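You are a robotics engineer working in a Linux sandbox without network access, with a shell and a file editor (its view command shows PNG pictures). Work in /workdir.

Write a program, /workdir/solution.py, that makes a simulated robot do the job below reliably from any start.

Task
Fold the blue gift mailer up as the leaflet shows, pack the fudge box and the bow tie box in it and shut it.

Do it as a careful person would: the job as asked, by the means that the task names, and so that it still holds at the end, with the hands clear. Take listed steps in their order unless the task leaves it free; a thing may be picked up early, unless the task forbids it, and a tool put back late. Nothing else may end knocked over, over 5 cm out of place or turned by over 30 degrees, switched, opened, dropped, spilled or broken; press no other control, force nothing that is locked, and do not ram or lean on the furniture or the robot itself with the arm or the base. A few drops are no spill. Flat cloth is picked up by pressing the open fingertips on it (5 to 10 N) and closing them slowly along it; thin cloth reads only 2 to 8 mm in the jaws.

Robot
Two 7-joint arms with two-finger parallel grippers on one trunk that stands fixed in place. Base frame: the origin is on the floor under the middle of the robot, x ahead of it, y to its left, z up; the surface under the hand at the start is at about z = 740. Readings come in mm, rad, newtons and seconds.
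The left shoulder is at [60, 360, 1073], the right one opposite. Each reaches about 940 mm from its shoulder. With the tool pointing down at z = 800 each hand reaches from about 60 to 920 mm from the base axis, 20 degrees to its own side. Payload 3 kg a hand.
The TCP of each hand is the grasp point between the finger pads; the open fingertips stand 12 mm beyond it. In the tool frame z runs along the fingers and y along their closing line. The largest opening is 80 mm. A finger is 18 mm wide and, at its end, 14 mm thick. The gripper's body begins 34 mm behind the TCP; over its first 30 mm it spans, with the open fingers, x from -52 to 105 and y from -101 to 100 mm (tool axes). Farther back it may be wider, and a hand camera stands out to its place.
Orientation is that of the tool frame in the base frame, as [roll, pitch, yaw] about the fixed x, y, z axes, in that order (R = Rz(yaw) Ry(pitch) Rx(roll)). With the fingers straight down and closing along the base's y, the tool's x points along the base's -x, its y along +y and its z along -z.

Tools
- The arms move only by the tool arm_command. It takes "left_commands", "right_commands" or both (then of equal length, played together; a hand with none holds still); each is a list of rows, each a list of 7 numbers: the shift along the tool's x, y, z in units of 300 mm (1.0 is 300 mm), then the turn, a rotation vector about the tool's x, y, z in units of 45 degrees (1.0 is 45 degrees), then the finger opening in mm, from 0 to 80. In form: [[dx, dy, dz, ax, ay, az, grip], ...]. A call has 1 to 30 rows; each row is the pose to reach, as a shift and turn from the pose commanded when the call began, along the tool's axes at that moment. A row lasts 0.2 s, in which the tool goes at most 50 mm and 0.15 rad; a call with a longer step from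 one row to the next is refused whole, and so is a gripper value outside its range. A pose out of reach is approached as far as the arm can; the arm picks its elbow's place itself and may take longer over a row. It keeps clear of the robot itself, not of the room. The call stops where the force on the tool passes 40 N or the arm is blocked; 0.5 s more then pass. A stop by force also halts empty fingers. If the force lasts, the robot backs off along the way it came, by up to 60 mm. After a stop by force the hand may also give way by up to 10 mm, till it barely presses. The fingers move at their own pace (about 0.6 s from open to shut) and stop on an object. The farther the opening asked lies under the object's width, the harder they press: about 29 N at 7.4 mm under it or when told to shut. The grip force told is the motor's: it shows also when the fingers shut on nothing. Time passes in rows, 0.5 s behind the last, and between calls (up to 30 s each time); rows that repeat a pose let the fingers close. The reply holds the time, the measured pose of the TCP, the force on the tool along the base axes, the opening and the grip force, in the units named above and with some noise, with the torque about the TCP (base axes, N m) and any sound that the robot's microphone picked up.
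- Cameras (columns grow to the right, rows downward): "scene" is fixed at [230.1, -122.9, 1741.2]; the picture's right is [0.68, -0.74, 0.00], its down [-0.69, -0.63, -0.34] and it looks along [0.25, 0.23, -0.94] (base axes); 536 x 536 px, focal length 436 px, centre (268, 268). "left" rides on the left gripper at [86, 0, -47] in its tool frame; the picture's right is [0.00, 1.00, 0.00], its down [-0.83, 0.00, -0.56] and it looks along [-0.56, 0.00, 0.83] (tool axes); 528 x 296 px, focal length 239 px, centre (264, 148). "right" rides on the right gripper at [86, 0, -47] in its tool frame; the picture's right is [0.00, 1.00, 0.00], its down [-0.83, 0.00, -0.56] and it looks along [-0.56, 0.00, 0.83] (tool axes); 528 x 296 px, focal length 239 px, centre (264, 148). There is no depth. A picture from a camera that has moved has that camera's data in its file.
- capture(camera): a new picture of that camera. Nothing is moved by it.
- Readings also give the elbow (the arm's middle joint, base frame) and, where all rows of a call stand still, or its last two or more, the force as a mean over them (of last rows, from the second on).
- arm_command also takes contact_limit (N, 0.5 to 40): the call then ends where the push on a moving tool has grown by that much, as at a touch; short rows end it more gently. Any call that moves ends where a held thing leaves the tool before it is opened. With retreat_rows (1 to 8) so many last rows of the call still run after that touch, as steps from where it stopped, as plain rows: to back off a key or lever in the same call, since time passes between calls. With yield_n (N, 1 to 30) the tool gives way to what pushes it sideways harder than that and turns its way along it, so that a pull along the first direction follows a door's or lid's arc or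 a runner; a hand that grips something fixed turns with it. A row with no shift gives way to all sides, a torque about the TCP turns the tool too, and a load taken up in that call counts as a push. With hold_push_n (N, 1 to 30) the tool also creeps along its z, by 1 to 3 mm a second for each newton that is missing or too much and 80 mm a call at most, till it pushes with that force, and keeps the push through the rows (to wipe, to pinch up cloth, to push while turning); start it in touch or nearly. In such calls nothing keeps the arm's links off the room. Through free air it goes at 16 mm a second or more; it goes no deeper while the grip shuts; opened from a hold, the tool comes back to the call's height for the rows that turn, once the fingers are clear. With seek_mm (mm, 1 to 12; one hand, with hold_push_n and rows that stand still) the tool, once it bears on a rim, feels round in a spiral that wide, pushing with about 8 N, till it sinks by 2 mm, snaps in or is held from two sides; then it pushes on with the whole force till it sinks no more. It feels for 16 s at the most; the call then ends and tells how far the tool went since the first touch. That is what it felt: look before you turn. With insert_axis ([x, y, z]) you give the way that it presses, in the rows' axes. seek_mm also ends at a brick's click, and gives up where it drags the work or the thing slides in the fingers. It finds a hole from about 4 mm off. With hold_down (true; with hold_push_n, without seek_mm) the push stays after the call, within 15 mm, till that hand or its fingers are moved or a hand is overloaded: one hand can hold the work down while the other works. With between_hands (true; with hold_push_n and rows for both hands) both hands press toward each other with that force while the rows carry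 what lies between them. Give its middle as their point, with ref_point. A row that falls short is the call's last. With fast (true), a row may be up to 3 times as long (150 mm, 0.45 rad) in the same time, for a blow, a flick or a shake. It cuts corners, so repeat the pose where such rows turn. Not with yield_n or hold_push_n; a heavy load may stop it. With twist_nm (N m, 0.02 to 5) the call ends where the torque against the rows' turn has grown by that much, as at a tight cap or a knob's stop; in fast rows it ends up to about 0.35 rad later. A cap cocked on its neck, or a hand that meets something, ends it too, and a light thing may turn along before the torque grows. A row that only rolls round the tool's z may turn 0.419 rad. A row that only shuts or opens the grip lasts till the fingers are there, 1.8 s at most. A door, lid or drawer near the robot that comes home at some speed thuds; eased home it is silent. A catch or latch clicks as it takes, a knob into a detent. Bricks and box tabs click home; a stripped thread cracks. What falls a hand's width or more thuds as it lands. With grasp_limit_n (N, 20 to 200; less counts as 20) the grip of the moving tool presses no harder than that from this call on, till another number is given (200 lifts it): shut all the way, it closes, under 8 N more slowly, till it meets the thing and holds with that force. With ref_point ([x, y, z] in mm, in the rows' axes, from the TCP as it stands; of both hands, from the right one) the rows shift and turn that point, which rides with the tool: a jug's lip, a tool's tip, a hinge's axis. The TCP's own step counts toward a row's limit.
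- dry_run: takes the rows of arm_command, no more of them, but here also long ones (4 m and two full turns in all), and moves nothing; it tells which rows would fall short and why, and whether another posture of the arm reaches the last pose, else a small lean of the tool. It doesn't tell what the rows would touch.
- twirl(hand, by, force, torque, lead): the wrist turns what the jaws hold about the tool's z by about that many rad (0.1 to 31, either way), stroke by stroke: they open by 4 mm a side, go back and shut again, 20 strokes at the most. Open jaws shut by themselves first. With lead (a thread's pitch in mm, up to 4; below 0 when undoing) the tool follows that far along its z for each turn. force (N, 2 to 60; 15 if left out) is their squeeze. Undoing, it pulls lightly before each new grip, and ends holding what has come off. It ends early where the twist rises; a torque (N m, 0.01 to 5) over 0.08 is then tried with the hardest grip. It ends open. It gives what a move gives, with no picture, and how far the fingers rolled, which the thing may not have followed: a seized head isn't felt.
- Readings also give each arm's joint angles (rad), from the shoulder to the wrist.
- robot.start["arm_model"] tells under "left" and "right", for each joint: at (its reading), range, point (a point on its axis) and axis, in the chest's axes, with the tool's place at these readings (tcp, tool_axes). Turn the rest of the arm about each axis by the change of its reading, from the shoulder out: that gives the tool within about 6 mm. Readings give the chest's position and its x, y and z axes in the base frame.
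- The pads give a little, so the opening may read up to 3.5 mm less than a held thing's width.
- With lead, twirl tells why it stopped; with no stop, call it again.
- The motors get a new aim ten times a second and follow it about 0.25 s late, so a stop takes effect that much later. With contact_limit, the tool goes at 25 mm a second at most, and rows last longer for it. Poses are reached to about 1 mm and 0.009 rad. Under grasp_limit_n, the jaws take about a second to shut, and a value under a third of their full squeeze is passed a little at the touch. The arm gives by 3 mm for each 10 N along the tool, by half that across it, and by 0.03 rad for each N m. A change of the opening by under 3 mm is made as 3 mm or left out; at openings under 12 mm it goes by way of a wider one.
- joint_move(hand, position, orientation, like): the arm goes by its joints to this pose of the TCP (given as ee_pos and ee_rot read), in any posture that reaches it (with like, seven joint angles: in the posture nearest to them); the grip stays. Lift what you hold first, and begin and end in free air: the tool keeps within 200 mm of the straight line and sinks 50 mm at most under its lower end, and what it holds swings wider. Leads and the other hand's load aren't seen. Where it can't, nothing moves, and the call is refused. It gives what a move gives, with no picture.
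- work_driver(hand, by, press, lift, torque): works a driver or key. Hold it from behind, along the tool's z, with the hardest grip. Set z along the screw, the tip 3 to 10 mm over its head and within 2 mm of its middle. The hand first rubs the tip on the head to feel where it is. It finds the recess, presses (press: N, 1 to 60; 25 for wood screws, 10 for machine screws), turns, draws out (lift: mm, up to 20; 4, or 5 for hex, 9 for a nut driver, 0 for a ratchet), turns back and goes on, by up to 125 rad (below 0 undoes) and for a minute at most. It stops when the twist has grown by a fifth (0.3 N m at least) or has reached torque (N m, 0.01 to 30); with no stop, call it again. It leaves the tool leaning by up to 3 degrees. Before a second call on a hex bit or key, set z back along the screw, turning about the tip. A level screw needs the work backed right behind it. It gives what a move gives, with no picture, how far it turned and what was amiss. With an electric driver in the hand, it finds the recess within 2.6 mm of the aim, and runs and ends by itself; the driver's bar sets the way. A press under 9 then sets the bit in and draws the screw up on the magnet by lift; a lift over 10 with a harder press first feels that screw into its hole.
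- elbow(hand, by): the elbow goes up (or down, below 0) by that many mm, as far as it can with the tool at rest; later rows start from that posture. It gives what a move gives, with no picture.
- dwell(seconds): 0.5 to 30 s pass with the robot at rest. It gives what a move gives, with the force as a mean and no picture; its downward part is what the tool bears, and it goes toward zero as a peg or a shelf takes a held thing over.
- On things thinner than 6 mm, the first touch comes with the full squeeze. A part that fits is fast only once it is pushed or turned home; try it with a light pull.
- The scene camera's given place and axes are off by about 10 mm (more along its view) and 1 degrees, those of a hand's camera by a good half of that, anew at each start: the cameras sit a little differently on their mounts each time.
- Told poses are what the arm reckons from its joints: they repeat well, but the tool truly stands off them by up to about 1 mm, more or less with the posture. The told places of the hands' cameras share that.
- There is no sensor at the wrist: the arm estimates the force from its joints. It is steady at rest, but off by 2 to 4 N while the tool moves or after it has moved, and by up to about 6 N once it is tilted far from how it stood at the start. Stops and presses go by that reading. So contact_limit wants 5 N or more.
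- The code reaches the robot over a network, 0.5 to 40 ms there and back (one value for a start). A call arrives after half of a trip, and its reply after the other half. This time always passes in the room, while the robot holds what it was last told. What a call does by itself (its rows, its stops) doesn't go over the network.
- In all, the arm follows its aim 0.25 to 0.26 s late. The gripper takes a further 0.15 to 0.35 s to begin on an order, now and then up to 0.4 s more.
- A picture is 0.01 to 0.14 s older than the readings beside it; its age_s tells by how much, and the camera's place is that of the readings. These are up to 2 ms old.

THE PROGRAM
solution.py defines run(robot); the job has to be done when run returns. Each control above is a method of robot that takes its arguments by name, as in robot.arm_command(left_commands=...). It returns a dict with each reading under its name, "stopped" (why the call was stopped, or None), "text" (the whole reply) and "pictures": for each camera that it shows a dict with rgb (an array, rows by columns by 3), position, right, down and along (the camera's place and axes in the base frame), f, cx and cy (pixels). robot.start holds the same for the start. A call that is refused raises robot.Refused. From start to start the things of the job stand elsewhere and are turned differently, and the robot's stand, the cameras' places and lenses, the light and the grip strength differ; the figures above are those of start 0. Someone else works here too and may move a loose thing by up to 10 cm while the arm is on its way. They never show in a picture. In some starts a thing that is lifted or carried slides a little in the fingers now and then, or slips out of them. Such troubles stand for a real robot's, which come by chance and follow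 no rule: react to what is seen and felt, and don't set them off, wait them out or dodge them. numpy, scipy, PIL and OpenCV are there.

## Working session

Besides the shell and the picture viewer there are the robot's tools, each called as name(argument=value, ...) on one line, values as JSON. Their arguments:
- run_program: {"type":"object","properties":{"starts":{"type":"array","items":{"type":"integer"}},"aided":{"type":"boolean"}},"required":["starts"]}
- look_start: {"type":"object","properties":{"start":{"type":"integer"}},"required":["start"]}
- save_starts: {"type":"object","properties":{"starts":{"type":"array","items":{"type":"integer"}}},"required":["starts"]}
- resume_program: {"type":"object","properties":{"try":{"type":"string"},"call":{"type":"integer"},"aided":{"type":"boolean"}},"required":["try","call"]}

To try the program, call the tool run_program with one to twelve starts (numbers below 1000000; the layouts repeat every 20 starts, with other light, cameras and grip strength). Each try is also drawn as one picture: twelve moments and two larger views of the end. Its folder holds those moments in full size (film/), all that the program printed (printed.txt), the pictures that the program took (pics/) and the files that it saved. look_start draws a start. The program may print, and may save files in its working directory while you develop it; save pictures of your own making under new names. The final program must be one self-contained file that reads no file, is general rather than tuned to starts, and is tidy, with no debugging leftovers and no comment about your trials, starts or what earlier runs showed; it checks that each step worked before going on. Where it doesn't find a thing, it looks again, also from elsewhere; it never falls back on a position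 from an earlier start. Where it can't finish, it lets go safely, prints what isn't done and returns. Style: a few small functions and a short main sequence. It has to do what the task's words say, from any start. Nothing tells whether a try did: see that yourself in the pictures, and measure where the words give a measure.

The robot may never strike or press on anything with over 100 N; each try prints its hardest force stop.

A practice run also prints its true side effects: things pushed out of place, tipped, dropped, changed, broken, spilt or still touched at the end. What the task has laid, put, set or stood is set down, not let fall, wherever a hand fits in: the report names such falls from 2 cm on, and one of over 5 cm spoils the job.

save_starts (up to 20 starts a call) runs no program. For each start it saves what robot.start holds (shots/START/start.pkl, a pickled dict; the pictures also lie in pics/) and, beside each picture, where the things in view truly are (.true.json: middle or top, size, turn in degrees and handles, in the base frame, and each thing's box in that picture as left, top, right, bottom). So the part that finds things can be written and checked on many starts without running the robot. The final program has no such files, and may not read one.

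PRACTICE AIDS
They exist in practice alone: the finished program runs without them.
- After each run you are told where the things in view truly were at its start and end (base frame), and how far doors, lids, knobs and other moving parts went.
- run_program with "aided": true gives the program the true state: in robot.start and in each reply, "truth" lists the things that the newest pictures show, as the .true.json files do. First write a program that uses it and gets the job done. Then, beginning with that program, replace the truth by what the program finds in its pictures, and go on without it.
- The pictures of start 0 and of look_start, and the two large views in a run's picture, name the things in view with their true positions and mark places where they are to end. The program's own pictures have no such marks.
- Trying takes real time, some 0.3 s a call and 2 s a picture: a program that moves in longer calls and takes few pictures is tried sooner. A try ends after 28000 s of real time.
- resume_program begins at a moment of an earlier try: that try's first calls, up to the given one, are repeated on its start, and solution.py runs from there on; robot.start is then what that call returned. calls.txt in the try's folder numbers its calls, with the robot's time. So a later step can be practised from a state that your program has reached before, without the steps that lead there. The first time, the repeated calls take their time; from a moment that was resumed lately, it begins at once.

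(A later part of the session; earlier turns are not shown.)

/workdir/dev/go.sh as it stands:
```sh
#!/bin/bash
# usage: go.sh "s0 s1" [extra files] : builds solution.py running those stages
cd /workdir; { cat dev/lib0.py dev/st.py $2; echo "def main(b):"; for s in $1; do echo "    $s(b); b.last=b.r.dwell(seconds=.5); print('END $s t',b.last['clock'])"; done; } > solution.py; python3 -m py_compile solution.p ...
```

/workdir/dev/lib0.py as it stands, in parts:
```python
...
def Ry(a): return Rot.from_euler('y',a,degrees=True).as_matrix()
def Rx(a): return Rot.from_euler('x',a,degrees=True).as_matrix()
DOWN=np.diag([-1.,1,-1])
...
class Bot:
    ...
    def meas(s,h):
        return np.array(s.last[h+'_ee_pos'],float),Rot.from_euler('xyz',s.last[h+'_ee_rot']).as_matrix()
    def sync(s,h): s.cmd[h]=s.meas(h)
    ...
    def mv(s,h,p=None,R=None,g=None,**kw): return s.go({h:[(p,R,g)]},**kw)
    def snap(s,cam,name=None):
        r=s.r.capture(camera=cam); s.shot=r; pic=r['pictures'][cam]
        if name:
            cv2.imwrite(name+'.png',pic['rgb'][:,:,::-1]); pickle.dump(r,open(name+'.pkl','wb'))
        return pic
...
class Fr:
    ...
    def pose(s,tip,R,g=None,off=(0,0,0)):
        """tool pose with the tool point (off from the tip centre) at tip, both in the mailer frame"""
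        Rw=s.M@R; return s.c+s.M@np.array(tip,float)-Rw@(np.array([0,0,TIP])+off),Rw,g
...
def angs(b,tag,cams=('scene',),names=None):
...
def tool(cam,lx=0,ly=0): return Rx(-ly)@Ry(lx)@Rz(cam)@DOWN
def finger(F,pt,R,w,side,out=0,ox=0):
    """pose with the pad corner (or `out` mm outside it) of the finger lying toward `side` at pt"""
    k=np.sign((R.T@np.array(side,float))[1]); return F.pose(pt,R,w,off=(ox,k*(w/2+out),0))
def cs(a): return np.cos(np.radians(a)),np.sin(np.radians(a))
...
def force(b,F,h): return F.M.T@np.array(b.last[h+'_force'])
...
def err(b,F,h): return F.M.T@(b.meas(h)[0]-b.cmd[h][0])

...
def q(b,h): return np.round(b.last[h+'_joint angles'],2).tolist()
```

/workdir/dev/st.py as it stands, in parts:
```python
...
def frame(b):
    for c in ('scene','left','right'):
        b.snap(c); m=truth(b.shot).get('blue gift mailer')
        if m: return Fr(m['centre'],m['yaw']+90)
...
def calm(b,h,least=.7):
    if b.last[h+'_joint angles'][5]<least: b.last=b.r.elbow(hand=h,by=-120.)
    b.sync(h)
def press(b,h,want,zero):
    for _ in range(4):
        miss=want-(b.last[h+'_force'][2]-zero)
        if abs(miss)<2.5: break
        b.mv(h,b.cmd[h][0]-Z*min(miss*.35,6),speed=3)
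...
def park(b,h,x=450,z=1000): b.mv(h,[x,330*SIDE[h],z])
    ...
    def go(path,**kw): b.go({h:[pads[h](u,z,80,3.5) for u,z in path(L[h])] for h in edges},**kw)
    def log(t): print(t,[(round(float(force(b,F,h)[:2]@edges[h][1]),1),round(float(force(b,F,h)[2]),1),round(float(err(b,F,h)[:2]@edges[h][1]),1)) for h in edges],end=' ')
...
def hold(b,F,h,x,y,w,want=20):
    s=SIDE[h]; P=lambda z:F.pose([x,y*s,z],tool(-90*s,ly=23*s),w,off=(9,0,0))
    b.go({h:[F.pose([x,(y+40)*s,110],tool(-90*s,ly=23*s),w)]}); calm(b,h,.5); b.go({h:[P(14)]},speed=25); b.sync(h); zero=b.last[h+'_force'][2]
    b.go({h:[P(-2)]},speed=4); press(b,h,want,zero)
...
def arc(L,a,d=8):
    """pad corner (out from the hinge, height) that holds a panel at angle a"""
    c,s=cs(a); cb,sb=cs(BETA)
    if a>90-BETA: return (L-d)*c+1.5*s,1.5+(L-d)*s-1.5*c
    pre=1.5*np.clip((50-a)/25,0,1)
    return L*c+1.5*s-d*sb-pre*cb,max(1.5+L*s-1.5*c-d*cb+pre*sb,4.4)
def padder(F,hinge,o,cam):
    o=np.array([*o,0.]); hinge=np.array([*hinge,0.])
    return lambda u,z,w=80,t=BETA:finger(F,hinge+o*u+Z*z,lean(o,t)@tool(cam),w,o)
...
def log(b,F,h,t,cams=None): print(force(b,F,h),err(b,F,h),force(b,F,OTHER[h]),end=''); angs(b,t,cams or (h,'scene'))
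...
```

View /workdir/pics/a.png

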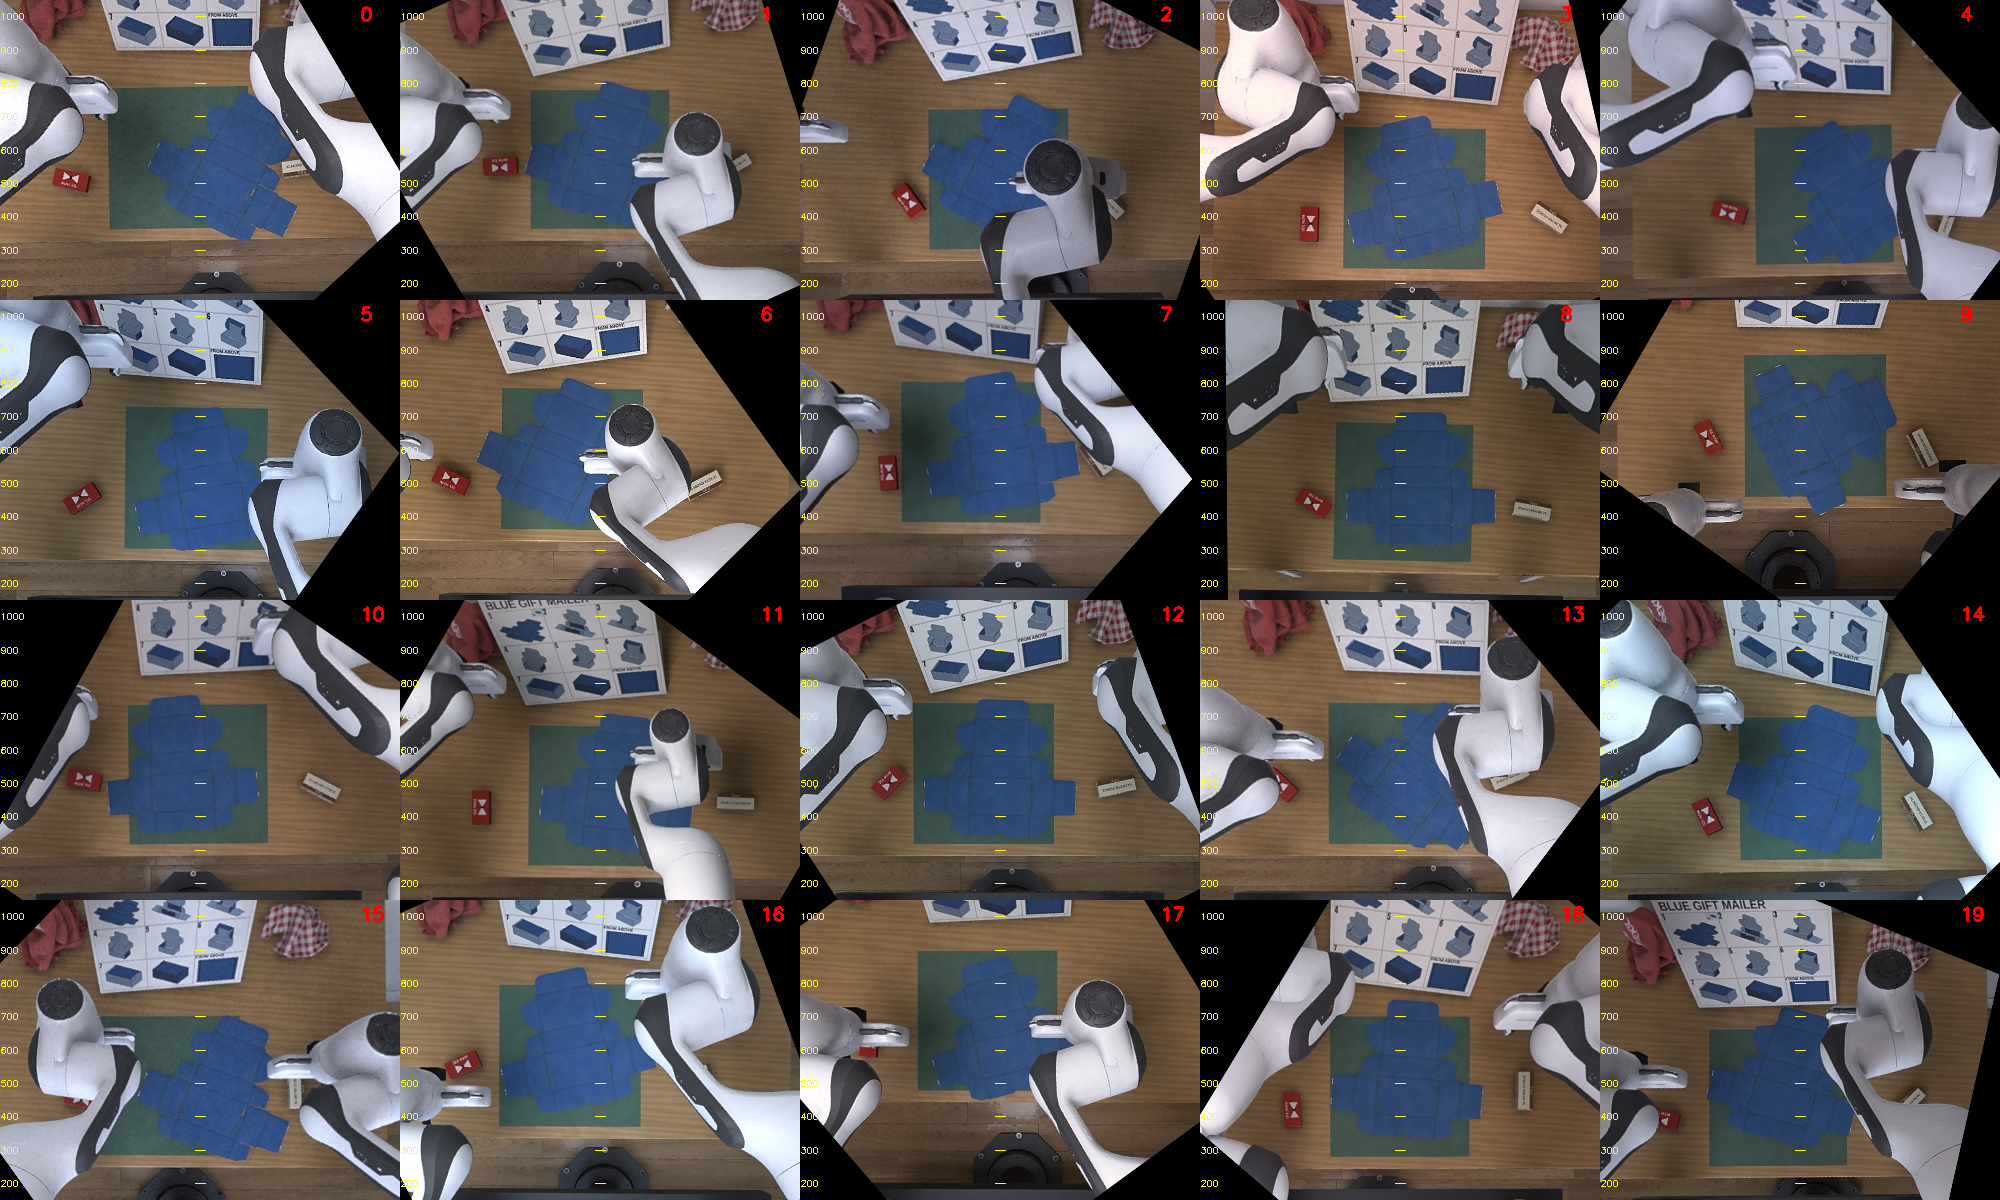

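```bash
cd /workdir; cat > dev/t1.py <<'E'
F12=Fr((454,0),-2)
def hold2(b,F,h,x,y,w,R,want,ox):
    P=lambda z:F.pose([x,y,z],R,w,off=(ox,0,0))
    b.go({h:[P(110)]}); calm(b,h,.5); b.go({h:[P(14)]},speed=25); b.sync(h); zero=b.last[h+'_force'][2]
    b.go({h:[P(-2)]},speed=4); press(b,h,want,zero)
def t1(b):
    F=F12; h='right'; pad=padder(F,(56.6,-22),(-1,0),90); L=176
    b.go({h:[pad(L+8,100,80,3.5)]}); calm(b,h); hold2(b,F,'left',68,35,70,tool(0,lx=32),25,-9)
    at=lambda:(lambda d:np.array([-d[0],d[2]]))(F.M.T@(b.meas(h)[0]-pad(0,0,80,3.5)[0]))
    b.go({h:[pad(L+8,12,80,3.5)]},speed=25); b.sync(h); b.go({h:[pad(L+8,-2,80,3.5)]},speed=3); z0=at()[1]-.8; over=11
    b.go({h:[pad(L+8,z0,80,3.5)]},speed=3); b.go({h:[pad(L-over,z0,80,3.5)]},speed=2); print(at(),end=''); log(b,F,h,'seat',(h,))
    P=lambda a:pad((L-over-.06*a)*cs(a)[0],z0+(L-over*.6)*cs(a)[1],80,3.5)
    for A in (range(1,13),range(13,19),range(19,23),range(23,27),range(28,37,2)):
        b.go({h:[P(a) for a in A]},speed=8); print(at(),end=''); log(b,F,h,A[-1],(h,'scene'))
    b.go({h:[P(a) for a in range(34,13,-2)]+[pad(L+10,L*cs(14)[1],80,3.5)]},speed=12); angs(b,'rel',(h,'scene'))
def t2(b):
    F=Fr((457,0),-1); h='right'; pad=padder(F,(56.6,-32),(-1,0),90); L=176; B=32
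    b.go({h:[pad(L+8,40,80,B)]},speed=20); b.go({h:[pad(L+6,8,80,B)]},speed=10); log(b,F,h,'under',(h,'scene'))
    cb,sb=cs(B); d=22
    E=lambda a,w=80,d=d:pad(L*cs(a)[0]-d*sb,L*cs(a)[1]-d*cb,w,B)
    b.go({h:[E(a) for a in (9,14,20,26,32)]},speed=10); log(b,F,h,'lift',(h,'scene'))
    b.go({h:[E(32,w) for w in (70,60,50,40,30,22,15,9,4,0)]},speed=10,hold=3); print(b.last[h+'_width'],b.last[h+'_grasp_force'],end=''); log(b,F,h,'pinch',(h,'scene'))
    p=b.cmd['left'][0]; b.mv('left',p+16*Z,speed=5); b.mv('left',p+[60,60,130],speed=30); b.mv('left',[500,300,950]); log(b,F,h,'free',(h,'scene'))
    fw=padder(F,(-56.6,-32),(-1,0),90)
    G=lambda a,up:fw(41*cs(a)[0]+1.5*cs(a)[1],up+1.5+41*cs(a)[1]-1.5*cs(a)[0],0,90-a)
    for a,up in ((58,20),(58,3),(90,3),(115,3)):
        b.go({h:[G(a,up)]},speed=8,turn=.07); log(b,F,h,f'{a} {up}',(h,'scene'))
    b.go({h:[G(75,3)]},speed=8,turn=.07); p,R=b.cmd[h]; b.mv(h,g=40,hold=3); b.mv(h,p-60*R[:,2],speed=20); angs(b,'rel',(h,'scene'))
E
dev/go.sh "t1 t2" dev/t1.py
```

```text
(no output)
```

resume_program(try="033_start12", call=20, aided=true)

```text
start 12: the program ran to its end; ended at 81 s after 63 calls; force stops 0; side effects: none; picture: runs/040_start12/film.png
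truly, at the start (base frame, mm): blue gift mailer middle [453.0, 1.0, 741.0], turned -92.0 degrees; fudge box middle [481.0, -343.0, 749.0], turned 102.0 degrees; blue gift mailer inside top [457.0, 1.0, 743.0], turned -92.0 degrees; bow tie box middle [493.0, 328.0, 749.0], turned 135.0 degrees; blue gift mailer left inner wall middle [459.0, 195.0, 741.0], turned to 0.0 degrees (shut 90.0, open 0.0); blue gift mailer left back ear middle [543.0, 114.0, 741.0], turned to 0.0 degrees (shut 90.0, open 0.0); blue gift mailer left wall top middle [458.0, 161.0, 741.0], turned to 0.0 degrees (shut 90.0, open 0.0); blue gift mailer left outer wall middle [457.0, 126.0, 741.0], turned to -0.0 degrees (shut 90.0, open 0.0); blue gift mailer right inner wall middle [448.0, -193.0, 741.0], turned to 0.0 degrees (shut 90.0, open 0.0); blue gift mailer left lid wing middle [631.0, 101.0, 741.0], turned to 0.0 degrees (shut 90.0, open 0.0); blue gift mailer right lid wing middle [625.0, -109.0, 741.0], turned to 0.0 degrees (shut 90.0, open 0.0); blue gift mailer right back ear middle [537.0, -116.0, 741.0], turned to 0.0 degrees (shut 90.0, open 0.0); blue gift mailer right wall top middle [449.0, -159.0, 741.0], turned to 0.0 degrees (shut 90.0, open 0.0); blue gift mailer right outer wall middle [450.0, -124.0, 741.0], turned to -0.0 degrees (shut 90.0, open 0.0); blue gift mailer left front ear middle [370.0, 118.0, 741.0], turned to -0.0 degrees (shut 90.0, open 0.0); blue gift mailer back wall middle [541.0, -1.0, 741.0], turned to -0.0 degrees (shut 90.0, open 0.0)
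truly, at the end (base frame, mm): blue gift mailer middle [455.0, 0.0, 742.0], turned -91.0 degrees; fudge box middle [481.0, -343.0, 749.0], turned 102.0 degrees; blue gift mailer inside top [459.0, 0.0, 744.0], turned -91.0 degrees; bow tie box middle [493.0, 328.0, 749.0], turned 135.0 degrees; blue gift mailer front wall middle [367.0, 2.0, 744.0], turned to 1.0 degrees (shut 90.0, open 0.0); blue gift mailer right front ear middle [366.0, -113.0, 744.0], turned to -0.0 degrees (shut 90.0, open 0.0); blue gift mailer right outer wall middle [453.0, -125.0, 742.0], turned to 0.1 degrees (shut 90.0, open 0.0); blue gift mailer left front ear middle [371.0, 116.0, 744.0], turned to -0.0 degrees (shut 90.0, open 0.0); blue gift mailer right wall top middle [452.0, -160.0, 742.0], turned to -0.7 degrees (shut 90.0, open 0.0); blue gift mailer back wall middle [543.0, -2.0, 742.0], turned to 0.7 degrees (shut 90.0, open 0.0); blue gift mailer right inner wall middle [451.0, -193.0, 750.0], turned to 14.7 degrees (shut 90.0, open 0.0); blue gift mailer left outer wall middle [457.0, 125.0, 742.0], turned to 0.2 degrees (shut 90.0, open 0.0); blue gift mailer right back ear middle [539.0, -117.0, 742.0], turned to 0.0 degrees (shut 90.0, open 0.0); blue gift mailer left inner wall middle [459.0, 193.0, 749.0], turned to 14.1 degrees (shut 90.0, open 0.0); blue gift mailer left wall top middle [458.0, 160.0, 742.0], turned to -0.8 degrees (shut 90.0, open 0.0); blue gift mailer left back ear middle [544.0, 113.0, 742.0], turned to 0.1 degrees (shut 90.0, open 0.0)
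truly, parts that move: blue gift mailer left inner wall turns from 90 (shut) to 0 (open) degrees: 0 at the start, 0 to 14.2 on the way, 14.1 at the end; blue gift mailer left back ear turns from 90 (shut) to 0 (open) degrees: 0 at the start, 0 to 0.1 on the way, 0.1 at the end; blue gift mailer left wall top turns from 90 (shut) to 0 (open) degrees: 0 at the start, -0.8 to 0 on the way, -0.8 at the end; blue gift mailer left outer wall turns from 90 (shut) to 0 (open) degrees: -0 at the start, -0 to 2.8 on the way, 0.2 at the end; blue gift mailer right inner wall turns from 90 (shut) to 0 (open) degrees: 0 at the start, 0 to 14.7 on the way, 14.7 at the end; blue gift mailer left lid wing turns from 90 (shut) to 0 (open) degrees: 0 at the start, 0 to 0.1 on the way, 0.1 at the end; blue gift mailer right lid wing turns from 90 (shut) to 0 (open) degrees: 0 at the start, 0 to 0.1 on the way, 0.1 at the end; blue gift mailer right back ear turns from 90 (shut) to 0 (open) degrees: 0 at the start, 0 to 0 on the way, 0 at the end
[171.7   0.6][-16.5  -3.2   0.6] [-6.7 -0.5  0.8] [ 4.9  2.3 20. ]seat ([458.0, 0.0, 742.0], -91.0, 0) lwt=-1 rwt=-1
[166.3  35.2][-14.6  -3.5   2.1] [-5.7 -0.7  0.2] [ 6.6  2.5 21.1]12 ([460.0, 0.0, 750.0], -91.0, 9) bw=9 fw=8 low=2 lwt=-1 row=2 rwt=-1
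[161.1  52.5][-15.1  -3.9   2.9] [-5.2 -0.7  0.4] [ 6.9  2.7 20.9]18 ([461.0, 0.0, 754.0], -91.0, 13) bw=13 fw=12 liw=14 low=2 lwt=-1 row=2 rwt=-1
[156.5  64.6][-14.8  -3.7   4.3] [-4.8 -0.5  1.3] [ 7.2  2.6 21. ]22 ([462.0, 0.0, 757.0], -91.0, 16) bw=16 fw=15 liw=14 low=3 lwt=-1 row=3
[146.   74.1][-0.2  0.5  0.6] [0.9 0.2 0. ] [ 6.   3.2 22.1]26 ([459.0, 0.0, 742.0], -91.0, 1) bw=1 fw=1 liw=14 lwt=-1
[130.6  99.7][-0.7  0.4 -0.2] [ 1.1 -0.2  0.3] [ 6.   2.8 21.9]36 ([459.0, 0.0, 742.0], -91.0, 1) bw=1 fw=1 liw=14 lwt=-1
rel ([459.0, 0.0, 742.0], -91.0, 1) bw=1 fw=1 liw=14 lwt=-1
END t1 t 53.8
[-0.7 -0.8 -0.8] [ 0.3 -0.3  0.1] [ 5.2  2.9 22.2]under ([459.0, 0.0, 742.0], -91.0, 1) bw=1 fw=1 liw=14 lwt=-1 rwt=-1
[ 0.  -0.4 -0.8] [ 0.9 -0.3  0.2] [ 5.2  3.  21.7]lift ([459.0, 0.0, 742.0], -91.0, 0) fw=1 liw=14 lwt=-1 rwt=-1
0.0 26.2[ 0.  -0.2 -1.1] [ 0.9 -0.2  0.3] [ 5.   2.8 21.8]pinch ([459.0, 0.0, 742.0], -91.0, 0) fw=1 liw=14 lwt=-1
[-0.7  0.3 -0.6] [ 1.2 -0.2  0.1] [ 0.4 -0.1 -1.6]free ([455.0, 0.0, 742.0], -91.0, 1) bw=1 fw=1 liw=14 lwt=-1 riw=15 rwt=-1
[-0.3  0.2 -0.8] [ 0.8  0.7 -0.3] [-0.6 -0.5 -1. ]58 20 ([455.0, 0.0, 742.0], -91.0, 1) bw=1 fw=1 liw=14 lwt=-1 riw=15 rwt=-1
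[-0.8 -0.1 -1. ] [0.6 0.  0.1] [ 0.2 -1.3 -0.6]58 3 ([455.0, 0.0, 742.0], -91.0, 1) bw=1 fw=1 liw=14 lwt=-1 riw=15 rwt=-1
[-0.9  0.7  0.2] [ 0.8  0.3 -0.1] [-0.2  0.7 -0.6]90 3 ([455.0, 0.0, 742.0], -91.0, 1) bw=1 fw=1 liw=14 lwt=-1 riw=15 rwt=-1
[0.8 1.3 0.8] [ 0.7  0.1 -0.3] [ 0.6  0.6 -1.3]115 3 ([455.0, 0.0, 742.0], -91.0, 1) bw=1 fw=1 liw=14 lwt=-1 riw=15
rel ([455.0, 0.0, 742.0], -91.0, 1) bw=1 fw=1 liw=14 lwt=-1 riw=15 rwt=-1
END t2 t 81.2
```

```bash
cd /workdir
cat > dev/t2.py <<'E'
F12=Fr((454,0),-2)
def hold2(b,F,h,x,y,w,R,want,ox):
    P=lambda z:F.pose([x,y,z],R,w,off=(ox,0,0))
    b.go({h:[P(110)]}); calm(b,h,.5); b.go({h:[P(14)]},speed=25); b.sync(h); zero=b.last[h+'_force'][2]
    b.go({h:[P(0)]},speed=4); press(b,h,want,zero)
def dry(b,h,poses):
    p0,R0=b.cmd[h]
    rows=[[float(x) for x in np.r_[R0.T@(p-p0)/300,Rot.from_matrix(R0.T@R).as_rotvec()/(np.pi/4),g]] for p,R,g in poses]
    return b.r.dry_run(**{h+'_commands':rows})['text'].replace('\n',' ')
def d1(b):
    F=F12; h='right'
    b.go({h:[F.pose([-100,-100,100],tool(90),80)]}); calm(b,h); print(q(b,h))
    G=Fr((0,0),0)
    for x,y,B in ((250,-30,30),(175,-30,30),(175,-30,20),(175,-30,10),(175,-130,30),(175,-130,20)):
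        pad=padder(G,(x,y),(-1,0),90); print(x,y,B,dry(b,h,[pad(0,100,80,B),pad(0,-15,80,B)])[:170])
    park(b,h)
def drag(b,h,F,G,want,at=(0,0)):
    hold2(b,F,h,*at,76,tool(0),want,0); z=b.cmd[h][0][2]
    p,R,_=G.pose([*at,0],tool(0)); p[2]=z; b.mv(h,p,R,speed=8,turn=.05); print(force(b,G,h),err(b,G,h),end='')
    b.mv(h,p+8*Z,speed=4); b.mv(h,p+150*Z,speed=30); angs(b,'drag',(h,'scene'))
def d2(b):
    drag(b,'left',F12,Fr((424,0),10),8)
    drag(b,'left',frame(b),Fr((377,0),0),8)
    b.snap('left','edge')
E
dev/go.sh "d1 d2" dev/t2.py
```

```text
(no output)
```

resume_program(try="033_start12", call=20, aided=true)

```text
start 12: the program ran to its end; ended at 50 s after 28 calls; force stops 0; side effects: none; picture: runs/041_start12/film.png
truly, at the start (base frame, mm): blue gift mailer middle [453.0, 1.0, 741.0], turned -92.0 degrees; fudge box middle [481.0, -343.0, 749.0], turned 102.0 degrees; blue gift mailer inside top [457.0, 1.0, 743.0], turned -92.0 degrees; bow tie box middle [493.0, 328.0, 749.0], turned 135.0 degrees; blue gift mailer left inner wall middle [459.0, 195.0, 741.0], turned to 0.0 degrees (shut 90.0, open 0.0); blue gift mailer left back ear middle [543.0, 114.0, 741.0], turned to 0.0 degrees (shut 90.0, open 0.0); blue gift mailer left wall top middle [458.0, 161.0, 741.0], turned to 0.0 degrees (shut 90.0, open 0.0); blue gift mailer left outer wall middle [457.0, 126.0, 741.0], turned to -0.0 degrees (shut 90.0, open 0.0); blue gift mailer right inner wall middle [448.0, -193.0, 741.0], turned to 0.0 degrees (shut 90.0, open 0.0); blue gift mailer left lid wing middle [631.0, 101.0, 741.0], turned to 0.0 degrees (shut 90.0, open 0.0); blue gift mailer right lid wing middle [625.0, -109.0, 741.0], turned to 0.0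 degrees (shut 90.0, open 0.0); blue gift mailer right back ear middle [537.0, -116.0, 741.0], turned to 0.0 degrees (shut 90.0, open 0.0); blue gift mailer right wall top middle [449.0, -159.0, 741.0], turned to 0.0 degrees (shut 90.0, open 0.0); blue gift mailer right outer wall middle [450.0, -124.0, 741.0], turned to -0.0 degrees (shut 90.0, open 0.0); blue gift mailer left front ear middle [370.0, 118.0, 741.0], turned to -0.0 degrees (shut 90.0, open 0.0); blue gift mailer back wall middle [541.0, -1.0, 741.0], turned to -0.0 degrees (shut 90.0, open 0.0)
truly, at the end (base frame, mm): blue gift mailer middle [397.0, -1.0, 742.0], turned -89.0 degrees; fudge box middle [481.0, -343.0, 749.0], turned 102.0 degrees; blue gift mailer inside top [401.0, -1.0, 743.0], turned -89.0 degrees; bow tie box middle [493.0, 328.0, 749.0], turned 135.0 degrees; blue gift mailer front wall middle [309.0, -3.0, 742.0], turned to 0.0 degrees (shut 90.0, open 0.0); blue gift mailer back wall middle [485.0, 1.0, 741.0], turned to -0.0 degrees (shut 90.0, open 0.0); blue gift mailer left outer wall middle [395.0, 124.0, 742.0], turned to 0.1 degrees (shut 90.0, open 0.0); blue gift mailer right outer wall middle [400.0, -126.0, 742.0], turned to 0.1 degrees (shut 90.0, open 0.0); blue gift mailer left front ear middle [308.0, 112.0, 742.0], turned to 0.0 degrees (shut 90.0, open 0.0); blue gift mailer right front ear middle [313.0, -118.0, 742.0], turned to 0.0 degrees (shut 90.0, open 0.0); blue gift mailer left back ear middle [481.0, 116.0, 742.0], turned to 0.0 degrees (shut 90.0, open 0.0); blue gift mailer right back ear middle [486.0, -114.0, 742.0], turned to 0.0 degrees (shut 90.0, open 0.0); blue gift mailer left wall top middle [394.0, 159.0, 742.0], turned to -0.8 degrees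 (shut 90.0, open 0.0); blue gift mailer right wall top middle [400.0, -161.0, 742.0], turned to -0.7 degrees (shut 90.0, open 0.0); blue gift mailer left inner wall middle [393.0, 192.0, 749.0], turned to 14.2 degrees (shut 90.0, open 0.0); blue gift mailer right inner wall middle [401.0, -194.0, 749.0], turned to 14.7 degrees (shut 90.0, open 0.0)
truly, parts that move: blue gift mailer left inner wall turns from 90 (shut) to 0 (open) degrees: 0 at the start, 0 to 14.2 on the way, 14.2 at the end; blue gift mailer left back ear turns from 90 (shut) to 0 (open) degrees: 0 at the start, 0 to 0 on the way, 0 at the end; blue gift mailer left wall top turns from 90 (shut) to 0 (open) degrees: 0 at the start, -0.8 to 0 on the way, -0.8 at the end; blue gift mailer left outer wall turns from 90 (shut) to 0 (open) degrees: -0 at the start, -0 to 0.2 on the way, 0.1 at the end; blue gift mailer right inner wall turns from 90 (shut) to 0 (open) degrees: 0 at the start, 0 to 14.7 on the way, 14.7 at the end; blue gift mailer left lid wing turns from 90 (shut) to 0 (open) degrees: 0 at the start, 0 to 0 on the way, 0 at the end; blue gift mailer right lid wing turns from 90 (shut) to 0 (open) degrees: 0 at the start, 0 to 0 on the way, 0 at the end; blue gift mailer right back ear turns from 90 (shut) to 0 (open) degrees: 0 at the start, 0 to 0 on the way, 0 at the end
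[-0.92, 1.0, 1.48, 2.63, -1.34, 1.04, 0.08]
250 -30 30 every row is in reach
175 -30 30 right hand would fall short: row 2 (row 2: the arm would meet the robot's body; short by 24.0 mm and 0.0 rad; no clear posture reaches the last pose from here; it does wi
175 -30 20 right hand would fall short: row 2 (row 2: the arm would meet the robot's body; short by 23.0 mm and 0.0 rad; no clear posture reaches the last pose from here; it does wi
175 -30 10 right hand would fall short: row 2 (row 2: the arm would meet the robot's body; short by 20.0 mm and 0.0 rad; no clear posture reaches the last pose from here; it does wi
175 -130 30 right hand would fall short: row 1, 2 (row 1: joint 4 at its end (1 is at the shoulder); short by 29.0 mm and 0.105 rad; no clear posture reaches the last pose from here;
175 -130 20 right hand would fall short: row 1, 2 (row 1: joint 4 at its end (1 is at the shoulder); short by 19.0 mm and 0.035 rad; no clear posture reaches the last pose from here;
END d1 t 30.6
[2.9 0.3 6.2] [ 0.3 -0.7  3.3]drag ([436.0, -1.0, 742.0], -88.0, 0) liw=14 lwt=-1 rwt=-1
[4.1 0.4 8.9] [ 0.9 -0.3  2.9]drag ([397.0, -1.0, 742.0], -89.0, 0) liw=14 lwt=-1 riw=15 rwt=-1
END d2 t 49.5
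```

```bash
cd /workdir
cat > dev/t3.py <<'E'
F12=Fr((454,0),-2)
def hold2(b,F,h,x,y,w,R,want,ox,up=110):
    P=lambda z:F.pose([x,y,z],R,w,off=(ox,0,0))
    b.go({h:[P(up)]}); calm(b,h,.5); b.go({h:[P(14)]},speed=25); b.sync(h); zero=b.last[h+'_force'][2]
    b.go({h:[P(-1)]},speed=4); press(b,h,want,zero)
def lift(b,h,d): p=b.cmd[h][0]; b.mv(h,p+14*Z,speed=5); b.mv(h,p+d,speed=30)
WL=33
def wing_pose(F,fw=0,bw=0,l=0,w=0,a=68,r=24):
    """tool on the right wing with the front wall (fw) or the floor flat"""
    c,s=cs(a); p=np.array([186,-82-r*c,1.5+r*s]); R=Rx(90-a)@Ry(WL)@DOWN
    for ang,x in ((l,119.4),(bw,56.6),(fw,-56.6)):
        Q=Ry(-ang); o=np.array([x,0,1.5]); p=o+Q@(p-o); R=Q@R
    return F.pose(p,R,w)
def w1(b):
    F=F12; h='right'; pad=padder(F,(186,-82),(0,-1),0); L=52
    b.go({h:[pad(L+8,90,80,3.5)]}); calm(b,h); hold(b,F,'left',186,70,60,22)
    at=lambda:(lambda d:np.array([-d[1],d[2]]))(F.M.T@(b.meas(h)[0]-pad(0,0,80,3.5)[0]))
    b.go({h:[pad(L+8,12,80,3.5)]},speed=25); b.sync(h); b.go({h:[pad(L+8,-2,80,3.5)]},speed=3); z0=at()[1]-1; over=6.5
    b.go({h:[pad(L+8,z0,80,3.5)]},speed=3); b.go({h:[pad(L-over,z0,80,3.5)]},speed=2); print(at(),end=''); log(b,F,h,'seat',(h,))
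    P=lambda a:pad((L-over)*cs(a)[0],z0+(L-over*.45)*cs(a)[1],80,3.5)
    for A in (range(3,16,3),range(18,31,3),range(33,46,3)):
        b.go({h:[P(a) for a in A]},speed=6); print(at(),end=''); log(b,F,h,A[-1],(h,))
    b.go({h:[P(a) for a in range(40,19,-5)]+[pad(L+8,L*cs(20)[1],80,3.5)]},speed=10); angs(b,'rel',(h,))
    b.go({h:[pad(L+6,4.4)]},speed=5); b.go({h:[pad(*arc(L,a,12)) for a in np.linspace(15,68,8)]},speed=6); log(b,F,h,68,(h,))
    c,s=cs(68); R=Rx(22)@Ry(WL)@DOWN; pt=np.array([186,-82-24*c-1.5*s,1.5+24*s-1.5*c])
    b.go({h:[finger(F,pt,R,w,(0,-1,0)) for w in (80,60,40,25,14,6)]+[wing_pose(F)]},speed=8,turn=.1,hold=3); print(b.last[h+'_width'],end=''); log(b,F,h,'pinch',(h,))
def w2(b):
    h='right'; lift(b,'left',[-60,60,130]); F=frame(b); print(F.c)
    hold2(b,F,'left',-82,35,76,tool(0,lx=-12),22,9)
    for A in (range(3,22,3),range(24,37,3),range(39,49,3)):
        b.go({h:[wing_pose(F,fw=a,bw=min(a*.45,7),l=min(a*.25,3)) for a in A]},speed=15); log(b,F,h,A[-1],(h,'scene','left'))
    b.go({h:[wing_pose(F,fw=a) for a in range(45,11,-5)]},speed=20); lift(b,'left',[0,0,50]); b.go({h:[wing_pose(F,fw=a) for a in (8,4,0)]},speed=15); log(b,F,h,'down',(h,'scene','left'))
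    hold2(b,F,'left',0,40,76,tool(0),22,0,60)
    for A in (range(4,25,4),range(28,45,4),range(48,61,4)):
        b.go({h:[wing_pose(F,bw=a,l=min(a*.4,6)) for a in A]},speed=12); log(b,F,h,A[-1],(h,'scene','left'))
    b.go({h:[wing_pose(F,bw=a) for a in range(55,26,-5)]},speed=15); p,R=b.cmd[h]; b.mv(h,g=40,hold=3); b.mv(h,p-70*R[:,2],speed=20)
    lift(b,'left',[0,100,150]); angs(b,'w2',(h,'scene','left'))
E
dev/go.sh "w1 w2" dev/t3.py
```

```text
(no output)
```

resume_program(try="033_start12", call=20, aided=true)

```text
start 12: the program ran to its end; ended at 99 s after 77 calls; force stops 0; side effects: none; picture: runs/042_start12/film.png
truly, at the start (base frame, mm): blue gift mailer middle [453.0, 1.0, 741.0], turned -92.0 degrees; fudge box middle [481.0, -343.0, 749.0], turned 102.0 degrees; blue gift mailer inside top [457.0, 1.0, 743.0], turned -92.0 degrees; bow tie box middle [493.0, 328.0, 749.0], turned 135.0 degrees; blue gift mailer left inner wall middle [459.0, 195.0, 741.0], turned to 0.0 degrees (shut 90.0, open 0.0); blue gift mailer left back ear middle [543.0, 114.0, 741.0], turned to 0.0 degrees (shut 90.0, open 0.0); blue gift mailer left wall top middle [458.0, 161.0, 741.0], turned to 0.0 degrees (shut 90.0, open 0.0); blue gift mailer left outer wall middle [457.0, 126.0, 741.0], turned to -0.0 degrees (shut 90.0, open 0.0); blue gift mailer right inner wall middle [448.0, -193.0, 741.0], turned to 0.0 degrees (shut 90.0, open 0.0); blue gift mailer left lid wing middle [631.0, 101.0, 741.0], turned to 0.0 degrees (shut 90.0, open 0.0); blue gift mailer right lid wing middle [625.0, -109.0, 741.0], turned to 0.0 degrees (shut 90.0, open 0.0); blue gift mailer right back ear middle [537.0, -116.0, 741.0], turned to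 0.0 degrees (shut 90.0, open 0.0); blue gift mailer right wall top middle [449.0, -159.0, 741.0], turned to 0.0 degrees (shut 90.0, open 0.0); blue gift mailer right outer wall middle [450.0, -124.0, 741.0], turned to -0.0 degrees (shut 90.0, open 0.0); blue gift mailer left front ear middle [370.0, 118.0, 741.0], turned to -0.0 degrees (shut 90.0, open 0.0); blue gift mailer back wall middle [541.0, -1.0, 741.0], turned to -0.0 degrees (shut 90.0, open 0.0)
truly, at the end (base frame, mm): blue gift mailer middle [459.0, -2.0, 742.0], turned -92.0 degrees; fudge box middle [481.0, -343.0, 749.0], turned 102.0 degrees; blue gift mailer inside top [463.0, -2.0, 743.0], turned -92.0 degrees; bow tie box middle [493.0, 328.0, 749.0], turned 135.0 degrees; blue gift mailer right lid wing middle [614.0, -106.0, 803.0], turned to 40.8 degrees (shut 90.0, open 0.0); blue gift mailer left outer wall middle [462.0, 123.0, 742.0], turned to 0.6 degrees (shut 90.0, open 0.0); blue gift mailer left wall top middle [463.0, 158.0, 742.0], turned to -0.8 degrees (shut 90.0, open 0.0); blue gift mailer left inner wall middle [464.0, 191.0, 750.0], turned to 14.2 degrees (shut 90.0, open 0.0); blue gift mailer tuck flap middle [699.0, -9.0, 823.0], turned to 0.1 degrees (shut 90.0, open 0.0); blue gift mailer lid middle [623.0, -7.0, 789.0], turned to 0.5 degrees (shut 90.0, open 0.0); blue gift mailer right back ear middle [539.0, -119.0, 753.0], turned to 0.0 degrees (shut 90.0, open 0.0); blue gift mailer left front ear middle [377.0, 116.0, 750.0], turned to 0.5 degrees (shut 90.0, open 0.0); blue gift mailer left back ear middle [546.0, 111.0, 754.0], turned to 1.2 degrees (shut 90.0, open 0.0); blue gift mailer back wall middle [544.0, -4.0, 754.0], turned to 23.4 degrees (shut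 90.0, open 0.0); blue gift mailer left lid wing middle [627.0, 99.0, 789.0], turned to 0.2 degrees (shut 90.0, open 0.0); blue gift mailer front wall middle [372.0, 1.0, 750.0], turned to 15.0 degrees (shut 90.0, open 0.0)
truly, parts that move: blue gift mailer left inner wall turns from 90 (shut) to 0 (open) degrees: 0 at the start, 0 to 14.2 on the way, 14.2 at the end; blue gift mailer left back ear turns from 90 (shut) to 0 (open) degrees: 0 at the start, 0 to 1.2 on the way, 1.2 at the end; blue gift mailer left wall top turns from 90 (shut) to 0 (open) degrees: 0 at the start, -0.8 to 0 on the way, -0.8 at the end; blue gift mailer left outer wall turns from 90 (shut) to 0 (open) degrees: -0 at the start, -0 to 2.9 on the way, 0.6 at the end; blue gift mailer right inner wall turns from 90 (shut) to 0 (open) degrees: 0 at the start, 0 to 14.7 on the way, 14.7 at the end; blue gift mailer left lid wing turns from 90 (shut) to 0 (open) degrees: 0 at the start, 0 to 0.2 on the way, 0.2 at the end; blue gift mailer right lid wing turns from 90 (shut) to 0 (open) degrees: 0 at the start, 0 to 68.8 on the way, 40.8 at the end; blue gift mailer right back ear turns from 90 (shut) to 0 (open) degrees: 0 at the start, 0 to 0 on the way, 0 at the end
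[50.2  0.3][ -1.7 -10.5   3.7] [ 1.2 -4.7  0.8] [-1.8  2.  20.8]seat ([455.0, 0.0, 742.0], -91.0, 0) lwt=-1 riw=15 rwt=-1
[49.4 10.7][-0.5 -9.8  0. ] [ 1.1 -5.5 -1.5] [-2.4  2.5 21.5]15 ([455.0, 0.0, 742.0], -91.0, 0) lwt=-1 riw=15 rlw=11 rwt=-1
[44.7 24.3][  1.4 -11.3   3.2] [ 1.1 -5.3  0.3] [-2.4  3.1 21.7]30 ([455.0, 0.0, 742.0], -91.0, 0) lwt=-1 riw=15 rlw=26 rwt=-1
[36.8 36.3][-0.8 -8.5  5.9] [ 1.2 -4.6  2.1] [-1.8  2.4 21.2]45 ([455.0, 0.0, 742.0], -91.0, 0) lwt=-1 riw=15 rlw=42 rwt=-1
rel ([455.0, 0.0, 742.0], -91.0, 0) lwt=-1 riw=15 rlw=17 rwt=-1
[ 1.1 -0.8  0.8] [0.1 0.3 0.3] [-3.1  4.3 23.7]68 ([455.0, 1.0, 742.0], -91.0, 0) liw=14 lwt=-1 rlw=65 rwt=-1
2.9[1.1 7.1 2. ] [-0.6  2.2  1.2] [-2.8  4.1 23.8]pinch ([455.0, 1.0, 742.0], -91.0, 0) lwt=-1 riw=15 rlw=67 rwt=-1
END w1 t 57.2
[456.  -1. 740.]
[-1.9  1.6 -3.9] [-1.   0.8 -0.9] [-0.4  2.4 20.6]21 ([452.0, -1.0, 762.0], -92.0, 21) bw=7 fw=20 liw=14 low=2 lwt=-1 l=3 rlw=68 row=1
[-0.8  1.1 -3.8] [-0.7  0.3 -1.4] [-0.7  3.3 20.8]36 ([446.0, -1.0, 775.0], -92.0, 36) bw=7 fw=35 liw=14 low=2 lwt=-1 l=3 rlw=68
[-0.4 -0.2 -4.2] [-0.5  0.6 -0.8] [-0.7  3.3 21.3]48 ([438.0, 0.0, 784.0], -92.0, 48) bw=6 fw=48 liw=14 low=2 lwt=-1 l=3 rlw=68 row=1
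[-0.   1.4  4.8] [0.3 0.1 1.4] [-0.1  0.3  0.7]down ([459.0, -2.0, 742.0], -92.0, 0) fw=15 lbe=1 liw=14 low=1 lwt=-1 rlw=68 row=1
[ 0.7 -1.3 -2. ] [ 0.2 -0.4 -0.9] [-0.5  4.2 22.4]24 ([459.0, -2.0, 741.0], -92.0, 0) bw=23 fw=15 lbe=1 liw=14 low=1 lwt=-1 l=7 rlw=68 row=1
[ 1.8  0.2 -1.8] [ 0.7 -0.  -0.5] [-1.1  4.5 22. ]44 ([459.0, -2.0, 741.0], -92.0, 0) bw=44 fw=15 lbe=1 low=1 l=5 rlw=68 row=1
[ 0.2 -4.1 -1.7] [ 0.7 -0.3 -1.1] [-0.5  4.1 21.2]60 ([459.0, -2.0, 741.0], -92.0, 0) bw=60 fw=15 lbe=1 low=1 l=5 rlw=69 row=1 rwt=-1
w2 ([459.0, -2.0, 742.0], -92.0, 0) bw=23 fw=15 lbe=1 liw=14 low=1 lwt=-1 rlw=41
END w2 t 99.4
```

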